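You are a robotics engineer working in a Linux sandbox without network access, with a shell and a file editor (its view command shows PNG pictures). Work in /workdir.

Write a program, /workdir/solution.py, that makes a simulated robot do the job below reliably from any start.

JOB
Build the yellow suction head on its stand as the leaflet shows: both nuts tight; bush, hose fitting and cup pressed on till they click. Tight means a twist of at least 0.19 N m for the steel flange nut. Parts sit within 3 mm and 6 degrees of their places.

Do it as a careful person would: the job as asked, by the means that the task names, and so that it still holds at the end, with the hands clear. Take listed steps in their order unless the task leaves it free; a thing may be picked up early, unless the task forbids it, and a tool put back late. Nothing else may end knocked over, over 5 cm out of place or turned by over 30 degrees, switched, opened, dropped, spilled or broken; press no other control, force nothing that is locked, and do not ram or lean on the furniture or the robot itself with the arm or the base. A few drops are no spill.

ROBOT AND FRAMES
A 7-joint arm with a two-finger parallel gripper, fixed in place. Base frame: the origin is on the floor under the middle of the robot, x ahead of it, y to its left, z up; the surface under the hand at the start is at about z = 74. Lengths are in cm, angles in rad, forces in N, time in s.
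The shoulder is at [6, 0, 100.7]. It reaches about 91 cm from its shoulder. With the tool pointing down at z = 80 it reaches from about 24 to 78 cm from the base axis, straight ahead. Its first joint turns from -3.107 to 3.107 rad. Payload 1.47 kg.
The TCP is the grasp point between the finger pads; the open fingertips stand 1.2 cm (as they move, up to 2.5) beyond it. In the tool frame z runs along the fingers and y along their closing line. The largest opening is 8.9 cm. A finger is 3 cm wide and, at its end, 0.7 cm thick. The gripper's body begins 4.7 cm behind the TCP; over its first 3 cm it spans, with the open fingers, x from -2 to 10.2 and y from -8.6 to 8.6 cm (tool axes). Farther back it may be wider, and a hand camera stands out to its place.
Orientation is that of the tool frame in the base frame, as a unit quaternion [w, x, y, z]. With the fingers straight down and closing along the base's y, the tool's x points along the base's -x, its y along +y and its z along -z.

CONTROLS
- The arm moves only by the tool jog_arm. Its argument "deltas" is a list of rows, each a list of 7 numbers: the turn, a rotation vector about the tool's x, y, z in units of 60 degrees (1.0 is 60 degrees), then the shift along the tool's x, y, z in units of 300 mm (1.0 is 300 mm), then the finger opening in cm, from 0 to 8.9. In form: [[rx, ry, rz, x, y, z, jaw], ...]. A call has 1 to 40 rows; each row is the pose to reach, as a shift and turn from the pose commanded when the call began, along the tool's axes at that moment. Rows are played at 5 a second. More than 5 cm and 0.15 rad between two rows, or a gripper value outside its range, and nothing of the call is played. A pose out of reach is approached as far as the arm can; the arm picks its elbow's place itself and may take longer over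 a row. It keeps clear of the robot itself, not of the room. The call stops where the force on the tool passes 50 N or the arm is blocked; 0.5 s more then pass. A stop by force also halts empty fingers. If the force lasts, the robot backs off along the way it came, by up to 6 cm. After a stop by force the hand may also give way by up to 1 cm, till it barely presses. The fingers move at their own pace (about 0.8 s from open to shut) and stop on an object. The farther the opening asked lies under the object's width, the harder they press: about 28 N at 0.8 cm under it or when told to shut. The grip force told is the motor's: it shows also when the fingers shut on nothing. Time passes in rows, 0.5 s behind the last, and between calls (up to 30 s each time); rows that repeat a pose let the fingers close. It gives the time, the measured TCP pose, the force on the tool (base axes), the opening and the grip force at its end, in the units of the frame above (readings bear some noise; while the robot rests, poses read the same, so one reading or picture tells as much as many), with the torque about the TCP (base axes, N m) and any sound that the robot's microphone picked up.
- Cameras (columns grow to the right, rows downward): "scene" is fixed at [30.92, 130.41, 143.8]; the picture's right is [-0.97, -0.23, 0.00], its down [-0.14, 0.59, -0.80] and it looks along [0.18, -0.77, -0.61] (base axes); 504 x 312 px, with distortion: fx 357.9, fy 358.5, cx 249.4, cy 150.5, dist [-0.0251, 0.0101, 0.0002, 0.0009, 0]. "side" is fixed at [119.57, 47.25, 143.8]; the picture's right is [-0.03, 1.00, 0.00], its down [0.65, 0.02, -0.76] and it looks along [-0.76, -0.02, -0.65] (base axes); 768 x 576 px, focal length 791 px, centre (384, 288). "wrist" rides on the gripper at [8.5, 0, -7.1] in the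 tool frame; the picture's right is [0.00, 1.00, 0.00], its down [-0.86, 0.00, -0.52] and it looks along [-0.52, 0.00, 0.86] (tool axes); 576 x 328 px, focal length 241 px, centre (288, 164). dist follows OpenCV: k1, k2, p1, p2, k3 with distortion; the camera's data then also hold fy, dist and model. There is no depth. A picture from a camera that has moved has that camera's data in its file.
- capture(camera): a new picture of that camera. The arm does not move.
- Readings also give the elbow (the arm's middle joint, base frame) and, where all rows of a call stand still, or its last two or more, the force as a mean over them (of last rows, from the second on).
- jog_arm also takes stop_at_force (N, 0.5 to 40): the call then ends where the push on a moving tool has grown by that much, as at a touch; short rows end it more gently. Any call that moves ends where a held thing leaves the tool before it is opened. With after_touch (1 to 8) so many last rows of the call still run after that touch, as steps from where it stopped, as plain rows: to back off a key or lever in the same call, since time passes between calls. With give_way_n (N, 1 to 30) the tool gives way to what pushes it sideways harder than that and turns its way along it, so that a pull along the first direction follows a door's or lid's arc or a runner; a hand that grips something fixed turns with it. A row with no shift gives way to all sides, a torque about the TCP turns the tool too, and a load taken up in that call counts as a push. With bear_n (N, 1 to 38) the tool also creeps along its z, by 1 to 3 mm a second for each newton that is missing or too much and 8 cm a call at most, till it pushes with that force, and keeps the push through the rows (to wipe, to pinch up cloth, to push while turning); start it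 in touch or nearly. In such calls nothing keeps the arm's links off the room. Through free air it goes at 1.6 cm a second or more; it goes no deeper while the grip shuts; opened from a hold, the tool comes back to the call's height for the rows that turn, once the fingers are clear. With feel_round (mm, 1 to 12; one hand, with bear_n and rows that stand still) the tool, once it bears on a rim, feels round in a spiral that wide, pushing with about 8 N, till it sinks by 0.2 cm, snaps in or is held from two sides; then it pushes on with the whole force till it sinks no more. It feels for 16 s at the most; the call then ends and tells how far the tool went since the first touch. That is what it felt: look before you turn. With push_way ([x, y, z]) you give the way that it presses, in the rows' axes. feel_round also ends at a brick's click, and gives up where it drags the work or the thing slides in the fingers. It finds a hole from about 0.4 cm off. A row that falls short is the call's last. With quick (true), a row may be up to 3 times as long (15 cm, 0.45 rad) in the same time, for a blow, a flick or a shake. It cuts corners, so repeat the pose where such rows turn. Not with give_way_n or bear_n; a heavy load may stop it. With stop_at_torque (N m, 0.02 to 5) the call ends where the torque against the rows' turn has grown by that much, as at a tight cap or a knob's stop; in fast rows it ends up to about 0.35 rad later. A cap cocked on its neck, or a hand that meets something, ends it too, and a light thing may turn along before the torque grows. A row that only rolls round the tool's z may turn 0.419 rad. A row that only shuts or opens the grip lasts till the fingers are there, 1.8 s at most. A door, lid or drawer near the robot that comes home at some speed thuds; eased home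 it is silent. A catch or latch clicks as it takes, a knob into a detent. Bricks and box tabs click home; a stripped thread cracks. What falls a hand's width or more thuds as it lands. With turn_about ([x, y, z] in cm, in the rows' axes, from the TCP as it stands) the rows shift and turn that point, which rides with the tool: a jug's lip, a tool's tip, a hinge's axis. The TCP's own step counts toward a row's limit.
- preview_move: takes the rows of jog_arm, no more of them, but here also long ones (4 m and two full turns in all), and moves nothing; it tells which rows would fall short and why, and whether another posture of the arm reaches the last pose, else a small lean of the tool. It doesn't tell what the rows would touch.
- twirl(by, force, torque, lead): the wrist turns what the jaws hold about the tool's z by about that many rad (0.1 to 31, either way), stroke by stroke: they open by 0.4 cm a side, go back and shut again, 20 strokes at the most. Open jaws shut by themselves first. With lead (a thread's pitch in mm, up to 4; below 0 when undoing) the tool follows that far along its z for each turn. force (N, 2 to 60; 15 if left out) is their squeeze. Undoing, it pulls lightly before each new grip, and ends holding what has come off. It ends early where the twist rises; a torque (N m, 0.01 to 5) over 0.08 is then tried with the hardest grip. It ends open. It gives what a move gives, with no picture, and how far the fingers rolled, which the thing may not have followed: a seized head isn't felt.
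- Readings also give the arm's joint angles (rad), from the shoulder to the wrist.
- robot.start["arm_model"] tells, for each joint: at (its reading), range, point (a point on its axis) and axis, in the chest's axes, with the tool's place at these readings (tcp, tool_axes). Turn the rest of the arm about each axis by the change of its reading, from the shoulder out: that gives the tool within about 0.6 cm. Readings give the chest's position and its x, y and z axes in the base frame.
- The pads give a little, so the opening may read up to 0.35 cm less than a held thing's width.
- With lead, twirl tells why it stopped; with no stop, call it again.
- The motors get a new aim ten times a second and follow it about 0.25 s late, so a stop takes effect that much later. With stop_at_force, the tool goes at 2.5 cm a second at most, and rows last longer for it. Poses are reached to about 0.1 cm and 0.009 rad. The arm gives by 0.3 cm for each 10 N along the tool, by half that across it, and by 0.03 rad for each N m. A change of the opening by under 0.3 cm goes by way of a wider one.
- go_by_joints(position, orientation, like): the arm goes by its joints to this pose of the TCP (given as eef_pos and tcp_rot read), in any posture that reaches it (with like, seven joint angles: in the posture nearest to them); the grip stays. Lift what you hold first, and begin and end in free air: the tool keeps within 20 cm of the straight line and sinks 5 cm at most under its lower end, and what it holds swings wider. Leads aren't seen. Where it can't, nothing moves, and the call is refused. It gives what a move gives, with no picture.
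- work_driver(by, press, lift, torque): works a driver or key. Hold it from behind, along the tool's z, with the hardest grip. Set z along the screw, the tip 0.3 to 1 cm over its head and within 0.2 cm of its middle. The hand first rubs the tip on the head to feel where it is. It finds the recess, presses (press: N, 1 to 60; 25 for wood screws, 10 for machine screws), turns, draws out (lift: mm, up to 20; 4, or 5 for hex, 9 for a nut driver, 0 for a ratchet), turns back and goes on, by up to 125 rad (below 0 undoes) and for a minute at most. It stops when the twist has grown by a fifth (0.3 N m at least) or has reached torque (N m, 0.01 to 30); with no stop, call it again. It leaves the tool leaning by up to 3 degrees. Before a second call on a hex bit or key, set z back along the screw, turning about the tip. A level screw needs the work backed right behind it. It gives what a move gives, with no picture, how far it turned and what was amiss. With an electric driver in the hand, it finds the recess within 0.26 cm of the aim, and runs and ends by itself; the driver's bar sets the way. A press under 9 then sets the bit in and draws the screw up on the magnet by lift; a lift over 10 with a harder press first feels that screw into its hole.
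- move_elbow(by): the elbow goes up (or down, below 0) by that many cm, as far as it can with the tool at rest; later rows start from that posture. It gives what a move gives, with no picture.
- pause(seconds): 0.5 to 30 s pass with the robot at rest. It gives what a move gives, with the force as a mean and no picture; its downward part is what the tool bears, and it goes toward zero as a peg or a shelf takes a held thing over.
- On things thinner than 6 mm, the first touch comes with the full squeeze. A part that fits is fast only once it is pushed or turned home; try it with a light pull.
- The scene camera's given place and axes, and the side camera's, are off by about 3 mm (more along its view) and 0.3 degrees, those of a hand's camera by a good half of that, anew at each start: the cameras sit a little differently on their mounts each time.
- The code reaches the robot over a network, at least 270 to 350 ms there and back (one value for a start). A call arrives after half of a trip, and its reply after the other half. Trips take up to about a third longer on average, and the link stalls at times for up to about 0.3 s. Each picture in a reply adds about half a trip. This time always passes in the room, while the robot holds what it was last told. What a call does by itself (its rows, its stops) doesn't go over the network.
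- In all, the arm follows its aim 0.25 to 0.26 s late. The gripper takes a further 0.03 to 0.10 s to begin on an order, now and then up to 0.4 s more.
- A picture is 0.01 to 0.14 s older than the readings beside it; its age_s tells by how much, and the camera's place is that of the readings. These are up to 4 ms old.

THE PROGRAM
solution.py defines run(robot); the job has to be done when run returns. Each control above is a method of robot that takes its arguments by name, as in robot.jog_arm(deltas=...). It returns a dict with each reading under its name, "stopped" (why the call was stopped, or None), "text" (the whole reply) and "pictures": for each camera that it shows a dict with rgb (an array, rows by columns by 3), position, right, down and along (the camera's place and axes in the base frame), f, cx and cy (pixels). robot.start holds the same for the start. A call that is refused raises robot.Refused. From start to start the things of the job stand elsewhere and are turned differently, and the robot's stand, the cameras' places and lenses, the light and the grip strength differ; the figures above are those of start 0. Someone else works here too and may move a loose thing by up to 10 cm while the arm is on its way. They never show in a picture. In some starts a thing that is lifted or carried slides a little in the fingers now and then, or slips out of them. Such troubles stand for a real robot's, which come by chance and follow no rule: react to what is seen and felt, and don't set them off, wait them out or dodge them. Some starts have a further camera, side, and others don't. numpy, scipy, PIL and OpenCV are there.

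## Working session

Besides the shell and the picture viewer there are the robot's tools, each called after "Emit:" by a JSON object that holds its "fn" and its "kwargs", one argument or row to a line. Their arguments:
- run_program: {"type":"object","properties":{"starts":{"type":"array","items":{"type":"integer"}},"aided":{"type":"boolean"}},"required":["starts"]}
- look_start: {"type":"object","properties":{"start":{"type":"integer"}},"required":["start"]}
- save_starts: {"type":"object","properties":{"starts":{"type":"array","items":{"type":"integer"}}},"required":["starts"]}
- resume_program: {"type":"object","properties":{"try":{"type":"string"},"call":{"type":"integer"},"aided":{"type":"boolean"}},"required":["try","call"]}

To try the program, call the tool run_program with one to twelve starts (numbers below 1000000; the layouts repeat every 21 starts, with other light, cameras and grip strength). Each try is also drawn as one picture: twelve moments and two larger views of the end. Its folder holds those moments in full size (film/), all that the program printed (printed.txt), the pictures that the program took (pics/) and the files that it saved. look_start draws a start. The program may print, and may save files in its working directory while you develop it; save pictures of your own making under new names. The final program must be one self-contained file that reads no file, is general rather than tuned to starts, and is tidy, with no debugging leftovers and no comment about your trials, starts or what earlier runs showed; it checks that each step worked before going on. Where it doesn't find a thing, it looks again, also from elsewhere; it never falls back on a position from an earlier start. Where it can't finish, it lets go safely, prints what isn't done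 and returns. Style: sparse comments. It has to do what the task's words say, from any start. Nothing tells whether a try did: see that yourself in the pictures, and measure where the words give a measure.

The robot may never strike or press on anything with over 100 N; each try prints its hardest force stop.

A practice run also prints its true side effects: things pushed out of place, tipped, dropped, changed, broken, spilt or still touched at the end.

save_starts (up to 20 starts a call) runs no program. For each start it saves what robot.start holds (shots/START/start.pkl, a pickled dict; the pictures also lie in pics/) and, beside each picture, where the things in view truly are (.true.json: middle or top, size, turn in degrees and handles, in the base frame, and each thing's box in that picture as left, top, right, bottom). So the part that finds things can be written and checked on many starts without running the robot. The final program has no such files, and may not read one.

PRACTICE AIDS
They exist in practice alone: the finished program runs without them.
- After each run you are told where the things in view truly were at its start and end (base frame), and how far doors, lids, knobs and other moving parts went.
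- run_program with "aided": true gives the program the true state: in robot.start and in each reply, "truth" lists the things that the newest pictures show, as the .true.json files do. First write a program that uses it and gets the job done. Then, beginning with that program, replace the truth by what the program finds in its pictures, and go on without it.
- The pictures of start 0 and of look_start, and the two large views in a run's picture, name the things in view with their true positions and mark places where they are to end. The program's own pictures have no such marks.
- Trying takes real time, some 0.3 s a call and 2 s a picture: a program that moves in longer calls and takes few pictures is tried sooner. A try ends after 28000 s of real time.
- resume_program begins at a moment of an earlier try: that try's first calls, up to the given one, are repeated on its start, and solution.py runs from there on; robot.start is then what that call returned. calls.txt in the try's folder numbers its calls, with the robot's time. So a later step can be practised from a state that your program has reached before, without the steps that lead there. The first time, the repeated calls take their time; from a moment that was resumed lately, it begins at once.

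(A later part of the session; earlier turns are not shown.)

```bash
cd /workdir && cat src/d_hand.py src/e_plan.py
```

```text
OPEN = 8.9
BODY_BOXES = [((-2.1, 2.8), (-5, 5), (-8, -4.5)), ((-3.7, 3.7), (-5, 5), (-15, -8)),
              ((-5.7, -3.2), (-3.5, 3.5), (-11.6, -7.8)), ((7.4, 10.9), (-1.4, 1.4), (-9.7, -6.3)),
              ((3.5, 7.5), (-0.6, 0.6), (-12.5, -9)), ((-4.5, 4.5), (-4.5, 4.5), (-28, -15))]


def skin(box, spacing):
    points = box_points(box, spacing)
    return points[np.isclose(points[..., None], box).any((1, 2))]


BODY_POINTS = np.vstack([skin(box, 2.5) for box in BODY_BOXES])


def finger_points(opening):
    return np.vstack([skin(box, 0.8 if k % 5 < 2 else 1.6) for k, box in enumerate(finger_boxes(opening))])


class Hand:
    """Moves the tool and keeps the newest readings."""

    def __init__(self, robot):
        self.robot = robot
        model, chest = robot.start["arm_model"], np.array(robot.start["chest position"])
        frame = np.array(robot.start["chest axes"]).T
        self.zero, self.limits = np.array(model["at"]), np.array(model["range"])
        self.pivots = np.array(model["point"]) @ frame.T + chest
        self.hinges = unit(np.array(model["axis"]) @ frame.T)
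        self.home = frame @ model["tcp"] + chest, frame @ np.array(model["tool_axes"]).T
        self.shoulder = self.pivots[1]
        self.offset = np.zeros(3)  # From the arm's readings to the places that the camera gives.
        self.clicks = self.pops = 0
        self.note(robot.start)
        self.jaw = min(OPEN, self.width)

    def note(self, reply):
        self.stopped, self.width = reply["stopped"] or "", reply["width"]
        self.at, self.joints = reply["eef_pos"] + self.offset, np.array(reply["joint angles"])
        self.axes = Rotation.from_quat(np.roll(reply["tcp_rot"], -1)).as_matrix()
        self.listen(reply)

    def listen(self, reply):
        heard = str(reply.get("heard", ""))
        self.clicks += heard.count("snap") + heard.count("click")
        self.pops += heard.count("pop")

    def bearing(self, at):
        return heading(at - self.shoulder)

    def split(self, at, axes):
        """The tool's lean as a rotation vector, and its twist from straight outward."""
        lean = swing(-UP, axes[:, 2])
        return lean, wrap(heading(turn(-lean) @ axes[:, 0]) - self.bearing(at))

    def chain(self, angles):
        axes, shift, hinges, pivots = np.eye(3), np.zeros(3), [], []
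        for spin, hinge, pivot in zip(turn(self.hinges * (angles - self.zero)[:, None]),
                                      self.hinges, self.pivots):
            hinges.append(axes @ hinge)
            pivots.append(axes @ pivot + shift)
            axes, shift = axes @ spin, shift + axes @ (pivot - spin @ pivot)
        return axes @ self.home[0] + shift, axes @ self.home[1], np.array(hinges), np.array(pivots)

    def posture(self, at, axes):
        """Joint angles for a pose with the elbow up, or None."""
        angles = np.array([self.bearing(at), 0.4, 0, 1.8, 0, 0.8, -self.split(at, axes)[1]])
        for k in range(50):
            now, now_axes, hinges, pivots = self.chain(angles)
            error = np.r_[at - now, 30 * turn_of(axes @ now_axes.T)]
            if k > 10 and np.linalg.norm(error) < 0.05:
                return angles
            slopes = np.vstack([np.cross(hinges, now - pivots).T, 30 * hinges.T])
            inverse = slopes.T @ np.linalg.inv(slopes @ slopes.T + 4 * np.eye(6))
            ease = -angles * [0, 0, 0.3, 0, 0.1, 0, 0] * (k < 30)
            step = inverse @ (error - slopes @ ease) + ease
            angles = np.clip(angles + step / max(1, abs(step).max() / 0.3),
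                             self.limits[:, 0] + 0.1, self.limits[:, 1] - 0.1)
        return None

    def wrist(self, at, axes):
        """Roughly where the wrist is, from the shoulder."""
        out = at - 24.7 * axes[:, 2] - self.shoulder
        return out - 7.6 * unit(out - (out @ axes[:, 2]) * axes[:, 2])

    def within(self, at, axes, near=24.0, far=63.4):
        """The nearest place at this height that the arm reaches."""
        for _ in range(30):
            wrist = self.wrist(at, axes)
            stretch = np.linalg.norm(wrist)
            if near - 0.05 < stretch < far + 0.05:
                break
            at = at + unit(wrist * [1, 1, 0]) * (np.clip(stretch, near, far) - stretch)
        return at

    def play(self, poses, jaw=None, **options):
        self.jaw = self.jaw if jaw is None else float(np.clip(jaw, 0, OPEN))
        for first in range(0, len(poses), 40):
            origin, frame = (self.at, self.axes) if first == 0 else poses[first - 1]
            rows = [[*(turn_of(frame.T @ axes) / (np.pi / 3)).tolist(),
                     *(frame.T @ (at - origin) / 30).tolist(), self.jaw]
                    for at, axes in poses[first:first + 40]]
            self.note(self.robot.jog_arm(deltas=rows, **options))
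            if self.stopped:
                break

    def line(self, start, end, step, swing=0.11):
        """Poses from start to end; the wrist takes the way round that its joint allows."""
        (lean0, twist0), (lean1, twist1) = self.split(*start), self.split(*end)
        sweep_angle = wrap(self.bearing(end[0]) - self.bearing(start[0])) + twist1 - twist0
        if between(start[1][:, 0], end[1][:, 0]) < 0.2:
            sweep_angle = wrap(sweep_angle)
        count = int(max(np.linalg.norm(end[0] - start[0]) / step,
                        (abs(sweep_angle) + np.linalg.norm(lean1 - lean0)) / swing)) + 1
        yaw = twist0 + self.bearing(start[0])
        return [(start[0] + s * (end[0] - start[0]),
                 turn(lean0 + s * (lean1 - lean0)) @ pointing(yaw + s * sweep_angle))
                for s in np.arange(1, count + 1) / count]

    def move(self, at, axes=None, step=1.0, jaw=None, **options):
        end = np.array(at, float), self.axes if axes is None else axes
        self.play(self.line((self.at, self.axes), end, step), jaw, **options)

    def settle(self, at, axes, within=0.04, tries=4, **options):
        for _ in range(tries):
            if np.linalg.norm(at - self.at) < within and np.linalg.norm(turn_of(self.axes.T @ axes)) < 0.007:
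                break
            self.move(self.at + 0.8 * (at - self.at), axes, **options)
            if self.stopped:
                break

    def raise_elbow(self):
        if abs(self.joints[2]) > 0.9:
            self.note(self.robot.move_elbow(by=10))

    def climb(self, height):
        """Goes up, turning as need be to keep the wrist's joints off their ends."""
        for _ in range(14):
            if self.at[2] > height - 1.5 or "force" in self.stopped:
                break
            eased = np.r_[self.joints[:4], np.clip(self.joints, *(self.limits + [0.3, -0.3]).T)[4:]]
            spin = turn_of(self.chain(self.joints)[1].T @ self.chain(eased)[1])
            shift = np.clip(self.within(self.at + 3 * UP, self.axes) - self.at, -3, 3)
            self.play([(self.at + s * shift, self.axes @ turn(s * spin)) for s in (0.25, 0.5, 0.75, 1)],
                      stop_at_force=10)

    def roll_to(self, angle):
        """Rolls about the tool's z till the last joint reads so."""
        by = (angle - self.joints[6]) * np.sign(self.hinges[6] @ self.home[1][:, 2])
        self.play([(self.at, self.axes @ yawed(roll))
                   for roll in np.linspace(0, by, int(abs(by) / 0.14) + 2)[1:]])

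    def grip(self, jaw, rows=3):
        self.play([(self.at, self.axes)] * rows, jaw)

    def bear(self, force, rows=5, **options):
        """Pushes straight down."""
        self.play([(self.at, self.axes)] * rows, bear_n=force, push_way=(-UP @ self.axes).tolist(),
                  **options)


class Hold:
    """How a part sits in the fingers: its axes and origin in the tool frame."""

    def __init__(self, kind, axes, origin, width, cost=0.0):
        self.kind, self.axes, self.origin = kind, axes, np.array(origin, float)
        self.width, self.cost = width, cost

    def pose(self, axes, origin):
        """The tool's pose that puts the part there."""
        tool = axes @ self.axes.T
        return origin - tool @ self.origin, tool

    def part(self, at, axes):
        return Part(self.kind, axes @ self.axes, at + axes @ self.origin)

    def points(self):
        return self.kind.shape.skin @ self.axes.T + self.origin


def holds_at(kind, across, pitch):
    """The ways to hold a part with the tool at this angle to it, the firmest first."""
    axes, tip, holds = pointing(across, pitch).T, fingertip(kind.width), []
    stretch = np.linspace(*kind.grip, 21)
    for x in (0, -0.3, 0.3, -0.6, 0.6, -0.9, 0.9) if abs(pitch) > 0.1 else (0, -0.6, 0.6):
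        for depth in (0.15, 0.25, 0.35, 0.5, 0.65, 0.8, 1.0):
            origin = [x, 0, tip - depth] - stretch[10] * axes[:, 2]
            touch = origin + stretch[:, None] * axes[:, 2]
            covered = np.mean((abs(touch[:, 0]) < 1.4) & (touch[:, 2] < tip - 0.05)) * np.ptp(stretch)
            if covered > 0.45:
                cost = 2 * max(0, 1.1 - covered) + 2 * max(0, 0.65 - depth) + 0.4 * abs(x) + 0.05 * depth
                holds.append(Hold(kind, axes, origin, kind.width, cost))
    return sorted(holds, key=lambda hold: hold.cost)


def pinches(kind, frame, tool):
    """Rough holds with the tool's axes so, if the part's outermost spots face each other there."""
    cloud = kind.shape.skin @ frame.T
    cloud = cloud[cloud[:, 2] > cloud[:, 2].min() + 0.3] @ tool
    left, right = (cloud[side * cloud[:, 1] > np.max(side * cloud[:, 1]) - 0.05] for side in (-1, 1))
    spans, width = right[:, None] - left, round(np.ptp(cloud[:, 1]), 1)
    skew = np.hypot(spans[..., 0], spans[..., 2]) / width
    if skew.min() > 0.3:
        return []
    middle = (left + spans / 2)[skew < skew.min() + 0.1].mean(0)
    return [Hold(kind, tool.T @ frame, [x, 0, fingertip(width) - depth] - middle, width,
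                 4 * skew.min() + 0.4 * abs(x) + 2 * (0.7 - depth))
            for depth in (0.7, 0.4, 0.2) for x in (0, -0.55, 0.55, -1.1, 1.1)]


@cache
def openings(width, flat=False):
    """How far the fingers may open around a part: the cost, the opening and the room they need."""
    shut = finger_points(width)
    return [(extra, width + gap, np.vstack([finger_points(width + gap), shut[shut[:, 2] > 1]]))
            for extra, gap in ((0, 1.2 if flat else 1.6), (0.5, 0.8))]


class Planner:
    """Finds poses and ways that the arm reaches and that keep clear of everything.

    The room under an overhang counts only with beneath.
    """

    def __init__(self, hand, bench, but=(), beneath=False):
        self.hand, self.bench = hand, bench
        self.solids = np.array(bench.solids(but))
        if not beneath:
            self.solids[:, 5] = -9
        self.postures = {}

    def gaps(self, points, at, axes, within=3.0):
        """For each solid nearby, the least distance of the tool's points from it."""
        cloud = self.bench.local(points @ axes.T + at)
        low, high = cloud.min(0) - within, cloud.max(0) + within
        half = self.solids[:, 2:4] + self.solids[:, 4:5]
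        near = ((self.solids[:, :2] + half > low[:2]) & (self.solids[:, :2] - half < high[:2])).all(1)
        near &= self.solids[:, 6] > low[2]
        if not near.any():
            return np.array([within])
        return distances(self.solids[near], cloud[cloud[:, 2] <= max(
            self.solids[near, 6].max() + within, cloud[:, 2].min())]).min(0)

    def effort(self, at, axes):
        """What a pose asks of the arm and the hand's body; infinite where they can't take it."""
        lean, twist = self.hand.split(at, axes)
        stretch = np.linalg.norm(self.hand.wrist(at + 1.5 * UP, axes))
        if not 24 < stretch < 63.4 or abs(twist) > 2.7 or np.linalg.norm(lean) > 1.6:
            return np.inf
        gap = self.gaps(BODY_POINTS, at, axes).min()
        if gap < 0.7:
            return np.inf
        return (0.5 * lean @ lean + 0.05 * twist ** 2 + 0.4 * max(0, 2 - gap) ** 2
                + 0.05 * max(0, stretch - 61) ** 2 + 0.02 * max(0, 30 - stretch) ** 2)

    def strain(self, at, axes):
        """The same for the arm's joints and links, which takes longer to tell."""
        key = (*np.round(at / 3), *np.round(axes.ravel(), 2))
        if key not in self.postures:
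            angles, self.postures[key] = self.hand.posture(at, axes), np.inf
            if angles is not None and abs(angles[6]) < 2.85:
                pivots = self.hand.chain(angles)[3]
                links = np.linspace(pivots[3], pivots[5], 8)
                if distance_to(self.solids, self.bench.local(links)).min() > 8.5:
                    self.postures[key] = 0.3 * angles[4] ** 2 + 1.5 * max(0, 0.3 - angles[5])
        return self.postures[key]

    def squeeze(self, fingers, at, axes):
        """How near the fingers come to things."""
        gaps = self.gaps(fingers, at, axes, 0.7)
        return np.inf if gaps.min() < 0.1 else 2.5 * np.sum(np.maximum(0.6 - gaps, 0) ** 2)

    def options(self, hold, places):
        """The places (axes, origin, extra cost) that the arm can take a part to, the easiest first."""
        rated = [(self.effort(*hold.pose(axes, origin)) + extra, (axes, origin))
                 for axes, origin, extra in places]
        return sorted((option for option in rated if option[0] < np.inf), key=lambda option: option[0])

    def best(self, hold, options, hands, bound):
        """The best of the places: its cost, the place and the fingers' opening."""
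        best = bound, None, None
        for effort, place in options:
            if effort >= best[0]:
                break
            pose = hold.pose(*place)
            for extra, opening, fingers in hands:
                cost = effort + extra + self.squeeze(fingers, *pose)
                if cost < best[0] and cost + self.strain(*pose) < best[0]:
                    best = cost + self.strain(*pose), place, opening
        return best

    def transfer(self, part, places, bound=14.0):
        """The best way to take a part and set it at one of the places, or None."""
        kind, plan = part.kind, None
        hands = openings(kind.width, kind.flat)
        frame = part.axes if kind.flat else tilted(heading(part.axis), part.tilt)
        starts = [(frame @ yawed(spin), part.origin, 0) for spin in kind.same]
        pitches = np.radians(np.arange(-30, 31, 6) if kind.flat else np.arange(-172.5, 181, 7.5))
        for pitch in sorted(pitches, key=abs):
            for across in kind.across:
                holds = holds_at(kind, across, pitch)
                base = 0.5 * abs(pitch) + 0.3 * (pitch != 0)
                if not holds or base + holds[0].cost >= bound:
                    continue
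                takes = self.options(holds[0], starts)
                sets = self.options(holds[0], places) if takes else []
                for hold in holds if sets else ():
                    spent = base + hold.cost
                    take = self.best(hold, takes, hands, bound - spent - sets[0][0])
                    if take[1] is not None:
                        put = self.best(hold, sets, hands, bound - spent - take[0])
                        if put[1] is not None:
                            bound, plan = spent + take[0] + put[0], Plan(hold, *take[1:], *put[1:])
        return plan

    def way_out(self, beneath, hold, at, axes, opening):
        """The least level shift that brings the hand and the part out from under things, or None."""
        points = np.vstack([BODY_POINTS, finger_points(opening), hold.points() + 0.25 * UP @ axes])
        back = unit(np.cross(axes[:, 1], UP))
        for way in (back, -back):
            for far in np.arange(0, 8, 0.5):
                if far and beneath.gaps(points, at + far * way, axes).min() < 0.05:
                    break
                if self.gaps(points, at + far * way + 0.2 * UP, axes).min() > 0.1:
                    return (far + 0.5) * way if far else np.zeros(3)
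        return None

    def rescue(self, part, places):
        """Like transfer, with any hold that gets a small part out of a tight spot."""
        takes, beneath = [], Planner(self.hand, self.bench, [part], beneath=True)
        for yaw, pitch, roll in product(np.radians(np.arange(0, 360, 7.5)),
                                        np.radians([0, -10, 10, -20, 20, -35, 35, 48, 58]),
                                        np.radians([0, -7, 7, -15, 15])):
            frame = tilted(yaw if np.sin(part.tilt) < 0.1 else heading(part.axis), part.tilt)
            for hold in pinches(part.kind, frame, pointing(yaw, pitch) @ turn([roll, 0, 0])):
                options = beneath.options(hold, [(frame, part.origin, hold.cost)])
                cost, place, opening = beneath.best(hold, options, openings(hold.width), np.inf)
                aside = place and self.way_out(beneath, hold, *hold.pose(*place), opening)
                if aside is not None:
                    takes.append((cost + 0.3 * np.linalg.norm(aside), hold, place, opening, aside))
                if place or not options:
                    break
        for _, hold, place, opening, aside in sorted(takes, key=lambda take: take[0])[:12]:
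            _, *end = self.best(hold, self.options(hold, places), openings(hold.width), np.inf)
            if end[1]:
                return Plan(hold, place, opening, *end, aside)
        return None

    def view_pose(self, point, yaw, slant, ranges, opening):
        """A clear pose from which the camera sees a point, about so far off the vertical."""
        fingers = finger_points(opening)
        for distance in ranges:
            axes = pointing(yaw, np.radians(31 - slant))
            at = point - axes @ (LENS_AT + distance * LENS_AXES[:, 2])
            reached = self.hand.within(at, axes, 25, 62.5)
            if (apart(at, reached) < 0.3 * distance and self.effort(reached, axes) < np.inf
                    and self.gaps(fingers, reached, axes).min() > 1.5 and self.strain(reached, axes) < 2):
                return reached, axes
        return None

    def upright(self, at, opening):
        """The best axes for the tool to point straight down at this place."""
        hold = Hold(None, np.eye(3), np.zeros(3), opening)
        options = self.options(hold, [(pointing(yaw), at, 0) for yaw in np.radians(np.arange(0, 360, 15))])
        place = self.best(hold, options, [(0, opening, finger_points(opening))], np.inf)[1]
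        if place is None:
            raise Trouble("no room for the hand")
        return place[0]

    def route(self, at, axes, opening, load=None):
        """Up, over and down, as low as keeps clear."""
        hand = self.hand
        points = np.vstack([BODY_POINTS, finger_points(hand.width)[::2], finger_points(opening)[::2]]
                           + ([load.points()] if load else []))
        for height in max(at[2], hand.at[2]) + np.arange(0, 31, 2.0):
            ends = [(hand.within(np.r_[p[:2], height], r), r) for p, r in ((hand.at, hand.axes), (at, axes))]
            over = [(hand.within(p, r), r) for p, r in hand.line(*ends, 2.2)]
            if all(self.gaps(points, *pose).min() > 1.4 for pose in ends[:1] + over):
                break
        poses = [(hand.at, hand.axes)]
        for pose in ends[:1] + over + [(at, axes)]:
            poses += hand.line(poses[-1], pose, 3.0 if pose[0][2] >= poses[-1][0][2] - 0.1 else 2.0, 0.13)
        return poses[1:]


class Plan:
    """A hold, where the part is taken and set down, and the fingers' opening at each.

    A rough hold also has aside: from how far to the side the hand comes in.
    """

    def __init__(self, hold, start, open_at_start, end, open_at_end, aside=None):
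        self.hold, self.start, self.end, self.rough = hold, start, end, aside is not None
        self.aside = aside if self.rough else np.zeros(3)
        self.open_at_start, self.open_at_end = open_at_start, open_at_end
```

```bash
cd /workdir && sed -n 1,300p src/f_job.py
```

```text
class Step:
    """A part's seat in the stand's frame, and how far above it the part first meets what it goes on."""

    def __init__(self, kind, xy, height, sink):
        self.kind, self.seat, self.sink = kind, np.array([*xy, height]), sink
        self.clicks = kind in (FITTING, BUSH, CUP)
        self.on_arm = xy in (FITTING_HOLE, BUSH_HOLE)


STEPS = [Step(DISC, (0, 0), DISC_TOP, 2.8), Step(ARM, (0, 0), ARM_TOP, 2.0),
         Step(NUT, STUDS[0], ARM_TOP + 0.7, 1.0), Step(NUT, STUDS[1], ARM_TOP + 0.7, 1.0),
         Step(FITTING, FITTING_HOLE, ARM_TOP + 0.55, 0.9), Step(BUSH, BUSH_HOLE, ARM_TOP + 0.1, 0.9),
         Step(STEM, BUSH_HOLE, ARM_TOP + 1.13, 2.1), Step(CUP, BUSH_HOLE, ARM_TOP + 3.62, 0.75)]
# x and y in the stand's frame, the side that the camera looks from, and its slant in degrees.
SURVEY = [(2, 0, 240, 26), (6, 0, 180, 31), (-5, 2, 90, 6), (-4, 13, 90, 3), (9, 14, 90, 3),
          (22, 13, 90, 3), (21, 2, 90, 6), (8, 0, 90, 6), (0, 0, 0, 21), (8, 0, -10, 41)]
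UNDER_THE_ARM = [(7, 0, 222, 52), (7, 0, 318, 52), (9, 0, 0, 55), (7, 0, 50, 52), (7, 0, 125, 52)]
BOARD_HEIGHT, HIGH = 74.8, 31.0
NUT_PITCH, NUT_TORQUE = 1.0, 0.3
# Where a part doesn't go on, it is tried a little to the side (x, y) and turned.
TRIES = ((0, 0, 0), (0, 0, 0), (0.1, 0, 0.02), (-0.1, 0, -0.02), (0, 0.1, 0), (0, -0.1, 0))
LOOKING = 4.0
TOPPLING = np.radians(105)  # Let go at this tilt, a part comes to lie on its side.


class Job:
    def __init__(self, robot):
        self.robot, self.hand = robot, Hand(robot)
        self.mount = np.zeros(6)
        self.bench = self.hold = self.white = None
        self.built = {}
        self.hints, self.missed_at, self.doubts = [], [], []

    def look(self):
        reply = self.robot.capture(camera="wrist")
        self.hand.listen(reply)
        return View(reply["pictures"]["wrist"], self.hand.width, self.mount, self.white)

    def planner(self, *but):
        return Planner(self.hand, self.bench, but)

    def missing(self):
        return [step.kind for step in STEPS if step not in self.built]

    def check_grip(self):
        if self.hold and self.hand.width < self.hand.jaw + 0.4:
            kind, self.hold, self.hints = self.hold.kind, None, []
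            raise Trouble(f"the {kind.name} has left the fingers")

    def overhead(self, bearing):
        return np.r_[(self.hand.shoulder + yawed(bearing) @ [43, 0, 0])[:2], BOARD_HEIGHT + HIGH]

    def untangle(self, at, axes):
        """High over everything, puts the arm in the posture that leads to this pose."""
        hand = self.hand
        hand.climb(BOARD_HEIGHT + HIGH)
        over = hand.within(np.r_[at[:2], BOARD_HEIGHT + HIGH], axes, 30, 60)
        like = hand.posture(over, axes)
        if hand.at[2] > BOARD_HEIGHT + HIGH - 4 and like is not None:
            hand.note(self.robot.go_by_joints(
                position=over.tolist(), like=like.tolist(),
                orientation=np.roll(Rotation.from_matrix(axes).as_quat(), 1).tolist()))
        elif abs(hand.joints[6]) > 2.5:
            hand.roll_to(np.clip(hand.joints[6], -1.5, 1.5))

    def travel(self, at, axes, jaw=None):
        hand = self.hand
        for attempt in range(4):
            if attempt > 1:
                self.untangle(at, axes)
            hand.play(self.planner().route(at, axes, hand.width if jaw is None else jaw, self.hold), jaw)
            self.check_grip()
            if "force" in hand.stopped or "blocked" in hand.stopped:
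                break
            if np.linalg.norm(hand.at - at) < 0.8 and np.linalg.norm(turn_of(hand.axes.T @ axes)) < 0.05:
                return
        raise Trouble(f"the arm didn't get there ({hand.stopped})")

    def lift(self, by=3.0):
        hand = self.hand
        way = unit(UP - hand.axes[2, 1] * hand.axes[:, 1])
        hand.move(hand.within(hand.at + by * way, hand.axes, 22, 64.5), step=0.5, stop_at_force=12)
        self.check_grip()

    def glance(self, bearing):
        """Looks down from high up for the stand."""
        hand = self.hand
        hand.move(np.r_[hand.at[:2], max(hand.at[2], BOARD_HEIGHT + HIGH)], step=3)
        hand.move(self.overhead(bearing), pointing(bearing, 0.44), step=3, jaw=OPEN)
        return find_stand(self.look(), BOARD_HEIGHT)

    def find_bench(self):
        first = self.hand.bearing(self.hand.at)
        for side in (0, 0.5, -0.5, 1.0, -1.0):
            rough = self.glance(first + side)
            self.bench = rough and self.glance(self.hand.bearing(rough.world(4.5, 0, 0)))
            if self.bench:
                views = self.survey()
                self.bench, mount = calibrate(views, self.bench, self.mount)
                if support(views, self.bench.bodies()) > 0.3:
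                    self.mount, self.white = mount, np.median([view.white for view in views], axis=0)
                    return views
        self.bench = None
        raise Trouble("the stand wasn't found")

    def survey(self, shift=0):
        views = []
        for x, y, side, slant in SURVEY + (UNDER_THE_ARM if shift and len(self.built) > 1 else []):
            pose = self.planner().view_pose(self.bench.world(x + shift / 8, y - abs(shift) / 6, 0),
                                            self.bench.yaw + np.radians(side + shift), slant, (24, 28), OPEN)
            if pose:
                self.travel(*pose, OPEN)
                views.append(self.look())
        return views

    def take_stock(self, views, first=False):
        bench, missing = self.bench, self.missing()
        bench.parts = list(self.built.values())
        plates = [find_plate(views, bench, kind) for kind in missing if kind.flat]
        bench.parts += [plate for plate in plates if plate]
        if first:
            self.bench, self.mount = calibrate(views, bench, self.mount)
        bench = self.bench
        small = [kind for kind in dict.fromkeys(missing) if not kind.flat]
        self.hints = [part for part in bench.parts if part not in self.built.values()]
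        self.hints += [part for part in possible_parts(views, bench, small) if not any(
            np.linalg.norm(part.origin - other.origin) < 1.2 for other in self.built.values())]
        bench.parts += choose_parts(self.hints, [kind for kind in missing if not kind.flat], bench.parts)

    def touch_base(self):
        """Ties the camera's heights to the arm's."""
        hand, spot = self.hand, self.bench.world(10.5, 0, BASE_TOP)
        if self.bench.near(spot, 4):
            return
        at = spot + (fingertip(0) + 0.8) * UP
        self.travel(at + 1.5 * UP, self.planner().upright(at, 0), 0)
        hand.move(at - 1.3 * UP, step=0.15, stop_at_force=2)
        hand.bear(3)
        rise = spot[2] + fingertip(hand.width) - hand.at[2]
        self.lift()
        if abs(rise) < 0.5:
            hand.offset[2] += rise
            hand.at[2] += rise

    def views_of(self, point, ranges=(13.5, 16, 19, 23), count=3):
        """Pictures of a point from sides well apart."""
        hand, planner, options = self.hand, self.planner(), []
        for side in np.radians(np.arange(-135, 136, 22.5)):
            for slant in (32, 15, 52):
                pose = planner.view_pose(point, hand.bearing(point) + side, slant, ranges, LOOKING)
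                eye = pose and pose[0] + pose[1] @ LENS_AT
                if pose and self.bench.in_sight(eye, point, self.bench.near(point)):
                    options.append((side, pose, eye - point))
                    break
        chosen = []
        while options and len(chosen) < count:
            def worth(option):
                spread = min([between(unit(option[2]), unit(other[2])) for other in chosen] + [0.8])
                return spread - 0.03 * np.linalg.norm(option[2]) - 0.04 * abs(abs(option[0]) - 0.8)
            chosen.append(options.pop(max(range(len(options)), key=lambda k: worth(options[k]))))
        twist = hand.split(hand.at, hand.axes)[1]
        chosen.sort(key=lambda option: option[0], reverse=twist > 0)
        views = []
        for _, pose, _ in chosen:
            self.travel(*pose, LOOKING)
            views.append(self.look())
        hand.raise_elbow()
        return views

    def forget(self, point, within=1.5):
        kept = self.built.values()
        self.hints = [hint for hint in self.hints if np.linalg.norm(hint.origin - point) > within]
        self.bench.parts = [part for part in self.bench.parts
                            if part in kept or part not in self.bench.near(point, within)]

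    def remember(self, part):
        self.forget(part.origin)
        self.hints.insert(0, part)
        self.bench.parts.append(part)

    def inspect(self, hint):
        """Looks closely at what may be a part."""
        if hint.kind.flat:
            views = self.views_of(hint.origin, (17, 20, 24))
            found = [fit_again(views, hint)] if views else []
        else:
            views = self.views_of(hint.origin)
            kinds = [kind for kind in dict.fromkeys(self.missing()) if not kind.flat]
            found = recognise(views, self.bench, hint.origin, kinds) if len(views) > 1 else []
        self.forget(hint.origin)
        if not found or found[0].merit < 0.3:
            return None, views
        part = self.bench.grounded(fit_again(views, found[0]))
        self.remember(part)
        return part, views

    def urgency(self, hint):
        """The likely places come first, and of those one where the part lies on the head."""
        likely = hint in self.bench.parts
        return likely, likely and self.bench.local(hint.origin)[2] > FLANGE_TOP

    def find(self, kind):
        for shift in (0, 20, -20, None):
            for _ in range(4):
                hints = [hint for hint in self.hints if hint.kind is kind]
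                if hints:
                    part, views = self.inspect(max(hints, key=self.urgency))
                    if part and part.kind is kind:
                        return part, views
            if shift is not None:
                print(f"looking for the {kind.name}")
                self.take_stock(self.survey(shift))
        raise Trouble(f"the {kind.name} wasn't found")

    def look_again(self, part, views):
        """A last look from right over a part."""
        view = self.look()
        self.forget(part.origin)
        if self.bench.seeing([view], part.origin):
            if support([view], [part.body]) > 0.35 * support(views, [part.body]):
                views = views + [view]
            elif all(apart(part.origin, place) > 0.4 for place in self.missed_at):
                self.missed_at.append(part.origin)
                raise Trouble(f"the {part.kind.name} isn't where it was")
        return self.bench.grounded(fit_again(views, part))

    def close_on(self, part, plan, at, axes):
        hand, name = self.hand, part.kind.name
        hand.move(at, axes, step=0.3, stop_at_force=4)
        if hand.stopped and np.linalg.norm(hand.at - at) > 0.3:
            raise Trouble(f"the fingers met something beside the {name}")
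        if not hand.stopped:
            hand.settle(at, axes, stop_at_force=4)
        hand.grip(plan.hold.width - 1.3, 5)
        if not (-0.8 if plan.rough else -0.3) < hand.width - plan.hold.width < 0.3:
            hand.grip(plan.open_at_start)
            raise Trouble(f"the grip on the {name} failed")
        x, _, z = (part.origin - hand.at) @ hand.axes
        self.hold = Hold(part.kind, plan.hold.axes, [x, plan.hold.origin[1], z], hand.width)

    def take(self, part, views, plan):
        hand = self.hand
        at, axes = plan.hold.pose(*plan.start)
        way = unit(UP - axes[2, 1] * axes[:, 1])
        self.travel(hand.within(at + plan.aside + 3 * way, axes, 22, 64.5), axes, plan.open_at_start)
        seen = self.look_again(part, views)
        change = seen.axes @ part.axes.T if part.kind.flat else turn(swing(part.axis, seen.axis))
        at, axes = plan.hold.pose(change @ plan.start[0], seen.origin)
        try:
            if plan.aside.any():
                hand.move(at + plan.aside + 0.1 * UP, axes, step=0.3, stop_at_force=4)
            self.close_on(seen, plan, at, axes)
        finally:
            if plan.aside.any():
                hand.move(at + plan.aside + 0.3 * UP, step=0.3, stop_at_force=8)
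            if not self.hold:
                self.remember(seen)
        self.lift()

    def follow_slide(self):
        hand = self.hand
        thought = self.hold.part(hand.at, hand.axes)
        seen = fit_held(self.look(), thought, hand.axes)
        moved = np.linalg.norm(seen.origin - thought.origin) > 0.15 or between(seen.axis, thought.axis) > 0.07
        sure = seen.merit > 0.55 and seen.kind.flat or seen.merit > 0.4 and seen.kind is CUP
        if sure or moved and seen.merit > (0.4 if seen.kind.flat else 0.22):
            self.hold.axes, self.hold.origin = hand.axes.T @ seen.axes, (seen.origin - hand.at) @ hand.axes

    def hover(self, axes, origin):
        """Brings the held part to this pose, from above."""
        self.travel(*self.hold.pose(axes, origin + 1.3 * UP))
        self.follow_slide()
        at, tool = self.hold.pose(axes, origin)
        for above in (0.6, 0.3, 0.1):
            self.hand.move(at + above * UP, tool, step=0.3, stop_at_force=4)
        self.hand.settle(at, tool, stop_at_force=4)
        self.check_grip()

    def let_go(self, opening):
        self.hand.grip(opening, 4)
        self.hold = None
        self.lift()

    def free_places(self, kind, tilt):
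        """Poses in which a part can rest on a clear, flat patch."""
        solids = np.array(self.bench.solids())
        room = 1.5 + (kind.shape.radius + 1 if not kind.flat else 3.5)
        spots = []
        for floor in (0.0, TABLE):
            grid = plan_grid(-8, 27, -11, 16, floor, 1.0).reshape(-1, 3)
            around = grid[:, None] + ring(room - 1.2, -0.2, 2)[0]
            good = (distance_to(solids[solids[:, 6] > floor + 0.1], grid + 0.1 * UP) > room)
            good &= (distance_to(SURFACES, around) < 0).all(1)
            spots += [self.bench.world(*spot) for spot in grid[good]]
        chosen = []
        for radius in (52, 52, 52, 62, 62):
            spots = [spot for spot in spots if all(apart(spot, other) > 6 for other in chosen)]
            chosen += sorted(spots, key=lambda spot: abs(apart(spot, self.hand.shoulder) - radius))[:1]
        frames = [tilted(yaw, tilt) @ yawed(spin) for yaw in np.radians(np.arange(0, 360, 30))
                  for spin in ((0, np.pi) if np.sin(tilt) > 0.1 else (0,))]
```

```bash
cd /workdir && sed -n 300,540p src/f_job.py; cat dev/trace.py dev/st.py dev/lg.sh dev/sum.py
```

```text
                  for spin in ((0, np.pi) if np.sin(tilt) > 0.1 else (0,))]
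        drop = kind.shape.thickness if kind.flat else kind.shape.drop(frames[0][:, 2])
        return [(frame, spot + (drop + air) * UP, 4 * air) for spot in chosen for frame in frames
                for air in ((0, 0.3, 0.6, 1.0) if tilt > 1.2 else (0,))]

    def set_down(self, axes, origin, opening):
        self.hover(axes, origin + 0.8 * UP)
        self.hand.move(self.hand.at - 1.4 * UP, step=0.1, stop_at_force=2)
        kind = self.hold.kind
        self.let_go(opening)
        self.remember(Part(kind, axes, origin, 1.0))

    def seat_of(self, step):
        if not step.on_arm:
            return self.bench.world(*step.seat)
        arm = self.built[STEPS[1]]
        return np.r_[(arm.origin + arm.axes[:, 0] * step.seat[0])[:2], self.bench.origin[2] + step.seat[2]]

    def halfway(self, planner, part):
        """A plan that leaves a part nearer upright, or at least where there is more room."""
        kind = part.kind
        tilts = [tilt for tilt in (*kind.rests, TOPPLING) if part.tilt - 2.0 < tilt < part.tilt - 0.3]
        places = [(axes, origin, extra + 2 * tilt) for tilt in tilts
                  for axes, origin, extra in self.free_places(kind, tilt)]
        same = self.free_places(kind, at_rest(part).tilt)
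        return (planner.transfer(part, places, 18.0) or planner.transfer(part, same, 18.0)
                or not kind.flat and planner.rescue(part, places if part.tilt > 2.5 else same))

    def fetch(self, step, part, views):
        """Takes the step's part so that it can go on its seat, turning it over first if need be."""
        kind = step.kind
        end = self.seat_of(step) + (0.55 if kind is NUT else 0) * UP
        seats = [(self.bench.axes @ yawed(spin), end, 0) for spin in kind.same]
        for _ in range(4):
            if not part:
                part, views = self.find(kind)
            planner = self.planner(part)
            plan = planner.transfer(part, seats)
            if plan:
                self.take(part, views, plan)
                return plan
            plan = self.halfway(planner, part)
            if not plan:
                break
            self.take(part, views, plan)
            self.set_down(*plan.end, plan.open_at_end)
            part = None
        raise Trouble(f"no way to take the {kind.name}")

    def put_on(self, step, plan):
        hand, seat = self.hand, self.seat_of(step)
        entered = step.sink - 0.2 if step.kind is NUT else min(0.6 * step.sink, 0.8)

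        def rise():
            self.check_grip()
            return self.hold.part(hand.at, hand.axes).origin[2] - seat[2]

        def lower(force):
            hand.move(hand.at - (rise() + 0.4) * UP, step=0.1, stop_at_force=force)

        for x, y, twist in TRIES:
            self.hover(yawed(twist) @ plan.end[0], seat + (x, y, step.sink + 0.25))
            lower(3)
            if entered < rise() < step.sink - 0.4:
                lower(6)
            if rise() > entered:
                hand.bear(6, 4, feel_round=4)
                if entered < rise() < step.sink - 0.4:
                    lower(6)
            if rise() < entered:
                break
            self.lift(1.5 + step.sink - rise())
        else:
            raise Trouble(f"the {step.kind.name} didn't go on")
        if step.kind is not NUT and rise() > 0.15:
            lower(5)
        self.let_go(plan.open_at_end)

    def fit_on_seat(self, views, step):
        """The best fit of a step's part on or over its seat. Till the nuts hold it, the arm droops."""
        fit = fit_plate if step.kind.flat else fit_part
        guesses = [Part(step.kind, self.bench.axes @ turn([0, droop, spin]),
                        self.seat_of(step) + (rise + 3.4 * droop) * UP)
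                   for rise in np.arange(0, step.sink + 0.2, 0.35) for spin in step.kind.shape.spins
                   for droop in ((0, 0.05, 0.1, 0.15) if step.kind is ARM else (0,))]
        best = max((fit(views, guess, lean=0.05) for guess in guesses), key=lambda part: part.merit)
        if best.merit < 0.33 and not step.kind.flat:
            crooked = [Part(step.kind, tilted(yaw, 0.25), guess.origin + 0.2 * yawed(yaw)[:, 0])
                       for guess in guesses for yaw in range(6)]
            best = max([best] + [fit(views, guess) for guess in crooked], key=lambda part: part.merit)
        return best

    def follow_stand(self, views):
        bench, x = self.bench, follow(views, self.bench)
        self.bench = bench.shifted(x)
        for step, part in self.built.items():
            bench.parts.remove(part)
            self.built[step] = (self.fit_on_seat(views, step) if step.kind is ARM else Part(
                part.kind, yawed(x[3]) @ part.axes, self.bench.world(*bench.local(part.origin))))
        self.bench.parts = bench.parts + list(self.built.values())

    def on_seat(self, step):
        """The step's part if it shows on or over its seat, and the pictures."""
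        ghost = Part(step.kind, self.bench.axes, self.seat_of(step) + 0.5 * step.sink * UP)
        self.bench.parts.append(ghost)
        try:
            views = self.views_of(ghost.origin, (15, 18, 22))
        finally:
            self.bench.parts.remove(ghost)
        self.follow_stand(views)
        part = self.fit_on_seat(views, step)
        seat = self.seat_of(step)
        there = (part.merit > (0.4 if step.kind.flat else 0.25) and part.origin[2] > seat[2] - 0.35
                 and apart(part.origin, seat) < 0.4 + part.tilt)
        return (part if there else None), views

    def seated(self, step, part):
        droop = np.clip(-part.axes[2, 0], 0, 0.2) if step.kind is ARM else 0
        return (np.linalg.norm(part.origin - 3.4 * droop * UP - self.seat_of(step)) < 0.25
                and part.tilt < 0.09 + droop)

    def tighten(self, nut):
        hand = self.hand
        at = nut.origin + (fingertip(NUT.width) - 0.05) * UP
        axes = self.planner().upright(at, LOOKING)
        self.travel(at + 2.5 * UP, axes, LOOKING)
        hand.move(at, axes, step=0.3, stop_at_force=4)
        if hand.stopped:
            raise Trouble("the fingers met something beside the nut")
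        hand.settle(at, axes)
        hand.grip(NUT.width - 1.3, 5)
        wrist = hand.joints[6]
        for _ in range(5):
            hand.note(self.robot.twirl(by=18, force=20, torque=NUT_TORQUE, lead=NUT_PITCH))
            if hand.stopped:
                break
        twist = re.search(r"about ([\d.]+) N m", hand.stopped)
        tight = float(twist[1]) > 0.85 * NUT_TORQUE if twist else "rose" in hand.stopped
        self.let_go(LOOKING)
        hand.roll_to(wrist)
        return tight

    def press(self, part, done):
        """Pushes on a part's top with the shut fingertips, harder till done() holds."""
        hand = self.hand
        top = 0 if part.kind.flat else part.shape.high
        at = part.origin + (top + fingertip(0) + 0.7) * UP
        axes = self.planner().upright(at, 0)
        self.travel(at + 1.5 * UP, axes, 0)
        hand.settle(at, axes, 0.1, step=0.3, stop_at_force=3)
        hand.move(at - 3 * UP, axes, step=0.1, stop_at_force=4)
        for force in (7, 12, 18):
            if not done():
                hand.bear(force)
        self.lift()

    def recover(self):
        self.lift()
        if self.hold:
            kind, planner, hands = self.hold.kind, self.planner(), openings(self.hold.width)
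            for tilt in kind.rests:
                options = planner.options(self.hold, self.free_places(kind, tilt))
                _, place, opening = planner.best(self.hold, options, hands, np.inf)
                if place:
                    return self.set_down(*place, opening)
            self.hand.move(self.hand.at - 20 * UP, step=0.4, stop_at_force=3)
            self.let_go(self.hold.width + 1.0)

    def unclicked(self, step):
        """How many of the parts up to this one have yet to click, going by the sounds."""
        return sum(each.clicks for each in {*self.built, step}) - self.hand.clicks + self.hand.pops

    def press_home(self, step, part):
        """Presses a part, and any other that has popped out meanwhile."""
        if self.seated(step, part) or step.clicks:
            self.press(part, lambda: self.unclicked(step) <= 0)
        else:
            self.press(part, lambda: False)
        for other in self.built.values():
            if other.kind is FITTING and self.unclicked(step) > 0:
                self.press(other, lambda: self.unclicked(step) <= 0)

    def build(self, step):
        part, views, pops, tight = None, [], self.hand.pops, step.kind is not NUT
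        for attempt in range(8):
            try:
                if attempt:
                    self.recover()
                    part, views = self.on_seat(step)
                if not part or (attempt % 3 == 2 and step.kind is not NUT):
                    self.put_on(step, self.fetch(step, part, views))
                    part, views = self.on_seat(step)
                if not part:
                    raise Trouble(f"the {step.kind.name} isn't on its seat")
                if step.kind is NUT:
                    tight = self.tighten(part)
                    part, views = self.on_seat(step)
                elif self.unclicked(step) > 0 or self.hand.pops > pops or not self.seated(step, part):
                    self.press_home(step, part)
                    part, views = self.on_seat(step)
                if not (part and tight and self.seated(step, part)):
                    raise Trouble(f"the {step.kind.name} isn't home")
                if self.unclicked(step) > 0:
                    if attempt < 3:
                        raise Trouble("a click is missing")
                    self.doubts.append(f"no click was heard at the {step.kind.name}")
                self.hand.clicks += self.unclicked(step)
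                self.built[step] = part
                self.bench.parts.append(part)
                print(f"{step.kind.name}: done")
                return
            except (Trouble, self.robot.Refused) as trouble:
                print(trouble)
        raise Trouble(f"gave up on the {step.kind.name}")

    def clear_away(self):
        if self.bench:
            self.recover()
            self.travel(self.bench.world(6, -3, 25), pointing(self.hand.bearing(self.bench.origin)), OPEN)


def run(robot):
    job = Job(robot)
    try:
        job.take_stock(job.find_bench(), first=True)
        job.touch_base()
        for step in STEPS:
            job.build(step)
    except (Trouble, robot.Refused) as trouble:
        print(f"{trouble}; not done: {', '.join(kind.name for kind in job.missing())}")
    for doubt in job.doubts:
        print(doubt)
    try:
        job.clear_away()
    except (Trouble, robot.Refused) as trouble:
        print(trouble)


import pickle,time,functools,sys
np.set_printoptions(precision=2, suppress=True, linewidth=200)
T=dict(n=0,truth=None,job=None,calls=0,t=0)
def _loc(p):
    j=T['job']; return j.bench.local(p) if j.bench else p
def _fmt(x):
    if isinstance(x,Part):
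        s=f"<{x.kind.name[-4:]} {_loc(x.origin)} t{np.degrees(x.tilt):.0f} m{x.merit:.2f}"
        c=[t for t in T['truth'] or [] if t['name'].endswith(x.kind.name) and np.linalg.norm(x.origin-t['centre'])<(6 if x.kind is ARM else 3)]
        if c:
            t=min(c,key=lambda t:np.linalg.norm(x.origin-t['centre'])); o=x.origin+x.axes@([4.7,0,-.5] if x.kind is ARM else [0,0,-.4] if x.kind is DISC else [0,0,0])
            s+=f" e{o-t['centre']} tt{t['tilt']}"
        return s+'>'
    if isinstance(x,Plan):
        at,ax=x.hold.pose(*x.start); at2,ax2=x.hold.pose(*x.end); j=T['job']; g=lambda a,r:f"lean{np.degrees(between(r[:,2],-UP)):.0f} tw{np.degrees(j.hand.split(a,r)[1]):.0f}"
        return f"<plan rho{np.degrees(between(x.hold.axes[:,2],-UP)):.0f} o{x.hold.origin} take {g(at,ax)} {x.open_at_start:.1f} put {g(at2,ax2)} {x.open_at_end:.1f} end{_loc(x.end[1])} t{np.degrees(between(x.end[0][:,2],UP)):.0f}>"
    if isinstance(x,Step): return x.kind.name
    if isinstance(x,View): return f"v{x.n}"
    if isinstance(x,(list,tuple)): return '['+' '.join(map(_fmt,x[:4]))+']'
    if isinstance(x,np.ndarray): return ''
    return '' if x is None else str(x)[:30]
def _wrap(owner,name,show=lambda a,r:_fmt(r)):
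    f=owner[name] if isinstance(owner,dict) else getattr(owner,name)
    def g(*a,**k):
        t0=time.process_time(); r=f(*a,**k); print(f"  [{T['calls']} {T['t']:.0f}s] {name} {show(a,r)} cpu{time.process_time()-t0:.0f}",flush=True); return r
    if isinstance(owner,dict): owner[name]=g
    else: setattr(owner,name,g)
class Spy:
    def __init__(s,r): s.r=r; s.start=r.start; s.Refused=r.Refused
    def __getattr__(s,name):
        def f(**k):
            r=getattr(s.r,name)(**k); T['calls']+=1; T['t']=r.get('t',T['t']); j=T['job']
            if name=='capture':
                T['truth']=r.get('truth'); T['n']+=1; h=j.hold
                pickle.dump(dict(pic=r['pictures']['wrist'],w=j.hand.width,truth=r.get('truth'),p=j.hand.at,R=j.hand.axes,mount=j.mount,hold=h and (h.kind.name,h.axes,h.origin),bench=j.bench and (j.bench.yaw,j.bench.origin)),open(f"v{T['n']:03d}.pkl",'wb'))
            elif r.get('stopped') or r.get('heard') or 'bear_n' in k or name in('twirl','move_elbow','go_by_joints') or 'short' in r['text']:
                ex=[l[:110] for l in r['text'].split('\n') if not l.startswith(('t:','eef','tcp','force','mean','torque','width','grasp','joint','elbow','chest','stops so','strokes'))]
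                ex=' | '.join(ex).split('; the commanded')[0].replace('the force on the tool changed by as much as was asked','touch').replace('the tool went since the first touch','went').replace('stopped in row','row')
                print(f"    [{T['calls']}] {name[:5]} {({a:b for a,b in k.items() if a not in('deltas','push_way','by','force','torque','lead','like','position','orientation')})} at{_loc(r['eef_pos']+j.hand.offset)} F{np.array(r.get('mean force',r['force']))} w{r['width']} {ex} {r['joint angles'] if name=='move_elbow' else ''}")
            if name=='jog_arm' and j.hold and T.get('aim') is not None:
                R_=Rotation.from_quat(np.roll(r['tcp_rot'],-1)).as_matrix(); d=j.hold.part(r['eef_pos']+j.hand.offset,R_).origin-T['aim']
                if np.hypot(*d[:2])<1 and d[2]<1.5: print(f"      . {d@j.bench.axes} n{len(k['deltas'])}")
            return r
        return f
_look=Job.look
def look(s):
    v=_look(s); v.n=T['n']; return v
Job.look=look
_init=Job.__init__
def init(s,r): T['job']=s; _init(s,r)
Job.__init__=init
_wrap(Job,'take_stock',lambda a,r:' '.join(map(_fmt,a[0].bench.parts))+f" o{a[0].bench.origin} mount{a[0].mount[:3]}")
_wrap(Job,'touch_base',lambda a,r:a[0].hand.offset)
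_wrap(Job,'inspect',lambda a,r:_fmt(a[1])+' -> '+_fmt(r))
_wrap(Job,'on_seat',lambda a,r:f"v{T['n']} {_fmt(r[0] or T['fit'])} {'off'+str((r[0].origin-a[0].seat_of(a[1]))@a[0].bench.axes) if r[0] else 'NONE'} o{a[0].bench.origin} arm {_fmt(a[0].built.get(STEPS[1]))}")
_fos=Job.fit_on_seat
def fos(*a): T['fit']=_fos(*a); return T['fit']
Job.fit_on_seat=fos
class Abort(BaseException): pass
_recover=Job.recover
def recover(s):
    T['rec']=T.get('rec',0)+1
    if T['rec']>LIM: raise Abort()
    _recover(s)
Job.recover=recover
_survey=Job.survey
def survey(s,*a):
    T['sur']=T.get('sur',0)+1
    if T['sur']>LIM: raise Abort()
    return _survey(s,*a)
Job.survey=survey
_wrap(Job,'take',lambda a,r:f"w{a[0].hand.width} o{a[0].hold.origin} q{a[0].hand.joints}")
_wrap(Planner,'transfer'); _wrap(Planner,'rescue')
DROP=()
LIM=25 if DROP else 9
_travel=Job.travel
def travel(j,at,axes,jaw=None):
    k=len(j.built)
    if j.hold and k in DROP and k not in T.setdefault('dropped',[]):
        T['dropped'].append(k); rng=np.random.default_rng(int(abs(j.hand.at.sum())*1e4)); r=j.planner().route(at,axes,j.hand.width,j.hold)
        j.hand.play(r[:rng.integers(1,len(r)+1)]); w=j.hand.jaw; print('  DROP',_fmt(j.hold.part(j.hand.at,j.hand.axes)))
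        j.hand.grip(j.hand.width+.8); j.hand.grip(w,5); j.check_grip()
    _travel(j,at,axes,jaw)
Job.travel=travel
_wrap(globals(),'fit_held',lambda a,r:f"v{a[0].n} {_fmt(r)} d{(r.origin-a[1].origin)@a[2]} a{np.degrees(between(r.axis,a[1].axis)):.1f} m0 {support([a[0]],[a[1].body]):.2f}")
_rec=recognise
def recognise(views,*a,**k):
    r=_rec(views,*a,**k)
    if sys._getframe(1).f_code.co_name=='inspect': print('     rec',[(p.kind.name[-4:],round(float(p.merit),2),round(np.degrees(p.tilt))) for p in r[:3]])
    return r
import os,io
_SH={**{k.name:k for k in (NUT,FITTING,BUSH,STEM,CUP,DISC,ARM)},**{'s'+k.name:k.shape for k in (NUT,FITTING,BUSH,STEM,CUP,DISC,ARM)},**{str(i):s for i,s in enumerate(STEPS)},'Part':Part,'Bench':Bench}
class _P(pickle.Pickler):
    def persistent_id(s,o): return next((k for k,v in _SH.items() if v is o),None)
class _U(pickle.Unpickler):
    def persistent_load(s,k): return _SH[k]
_build=Job.build
def build(j,step):
    if step in j.built: return
    _P(open(f"state{STEPS.index(step)}_{T['calls']}.pkl",'wb')).dump(({k:v for k,v in j.__dict__.items() if k not in('robot','hand')},j.hand.offset,j.hand.clicks-j.hand.pops))
    _build(j,step)
Job.build=build
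RESUME=None
if RESUME:
    def _fb(j):
        d,j.hand.offset,j.hand.clicks=_U(open(RESUME,'rb')).load(); j.__dict__.update(d); j.hand.at=j.hand.at+j.hand.offset
    Job.find_bench=_fb; _ts=Job.take_stock; Job.take_stock=lambda j,v,first=False:None if first else _ts(j,v); Job.touch_base=lambda j:None
_hover=Job.hover
def hover(j,axes,origin):
    T['aim']=origin; _hover(j,axes,origin)
Job.hover=hover
_run=run
def run(robot):
    global print
    import builtins; log=open('log.txt','w'); out=builtins.print
    def print(*a,**k):
        out(*a,file=log,flush=True)
        if not str(a[0]).startswith(' ') and 'done' not in str(a[0])[-5:]: out(T['calls'],*a)
    try: _run(Spy(robot))
    except Abort: out('ABORT')
exec(open('dev/vis.py').read()); exec(open('src/f_job.py').read()); exec(open('dev/trace.py').read())
KN={k.name:k for k in (NUT,FITTING,BUSH,STEM,CUP,DISC,ARM)}
class Rb:
    Refused=Trouble
def state(run,step):
    r=Rb(); r.start=L('shots/0/start.pkl'); j=Job(r)
    d,j.hand.offset,_=_U(open(glob.glob(f'runs/{run}/state{step}_*.pkl')[0],'rb')).load(); j.__dict__.update(d)
    return j
# usage: lg.sh run from-pattern to-pattern [width]
sed -n "/$2/,/${3:-zzzz}/p" /workdir/runs/$1/log.txt | grep -v '^      \. ' | sed -E -e "s/jog_a //; s/ cpu[0-9]$//; s/stop_at_force/sf/; s/ +/ /g; s/\[ /[/g; s/[{}']//g; s/it sank and bears again, or is held from two sides/sank/; s/ o\[[0-9. ]+74[0-9. ]+\]//; s/ arm < arm.*//; s/\[v[0-9]+ v[0-9]+ (v[0-9]+)\]/\1/; s/inspect <[^>]*> ->/inspect/" | grep -v "^ rec\|rolled: 1[5-8]" | cut -c1-${4:-170}
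import sys,glob,re
for d in sorted(glob.glob(f'/workdir/runs/{sys.argv[1]}_*')):
    L=open(d+'/log.txt').read(); print(d.split('/')[-1],end=' ')
    for seg in re.split(r'\n\w[\w ]*: done','\n'+L)[:-1]+[None]:
        if seg is None: break
        print(f"[i{seg.count(' inspect ')} t{seg.count('] take w')} h{seg.count('fit_held')} f{seg.count('feel_round')} p{seg.count('pop')} s{seg.count('on_seat')}]",end='')
    print(' reach' *('out of reach' in re.sub('.*move_.*','',L)),'JOINTS'*('go_by' in L))
```

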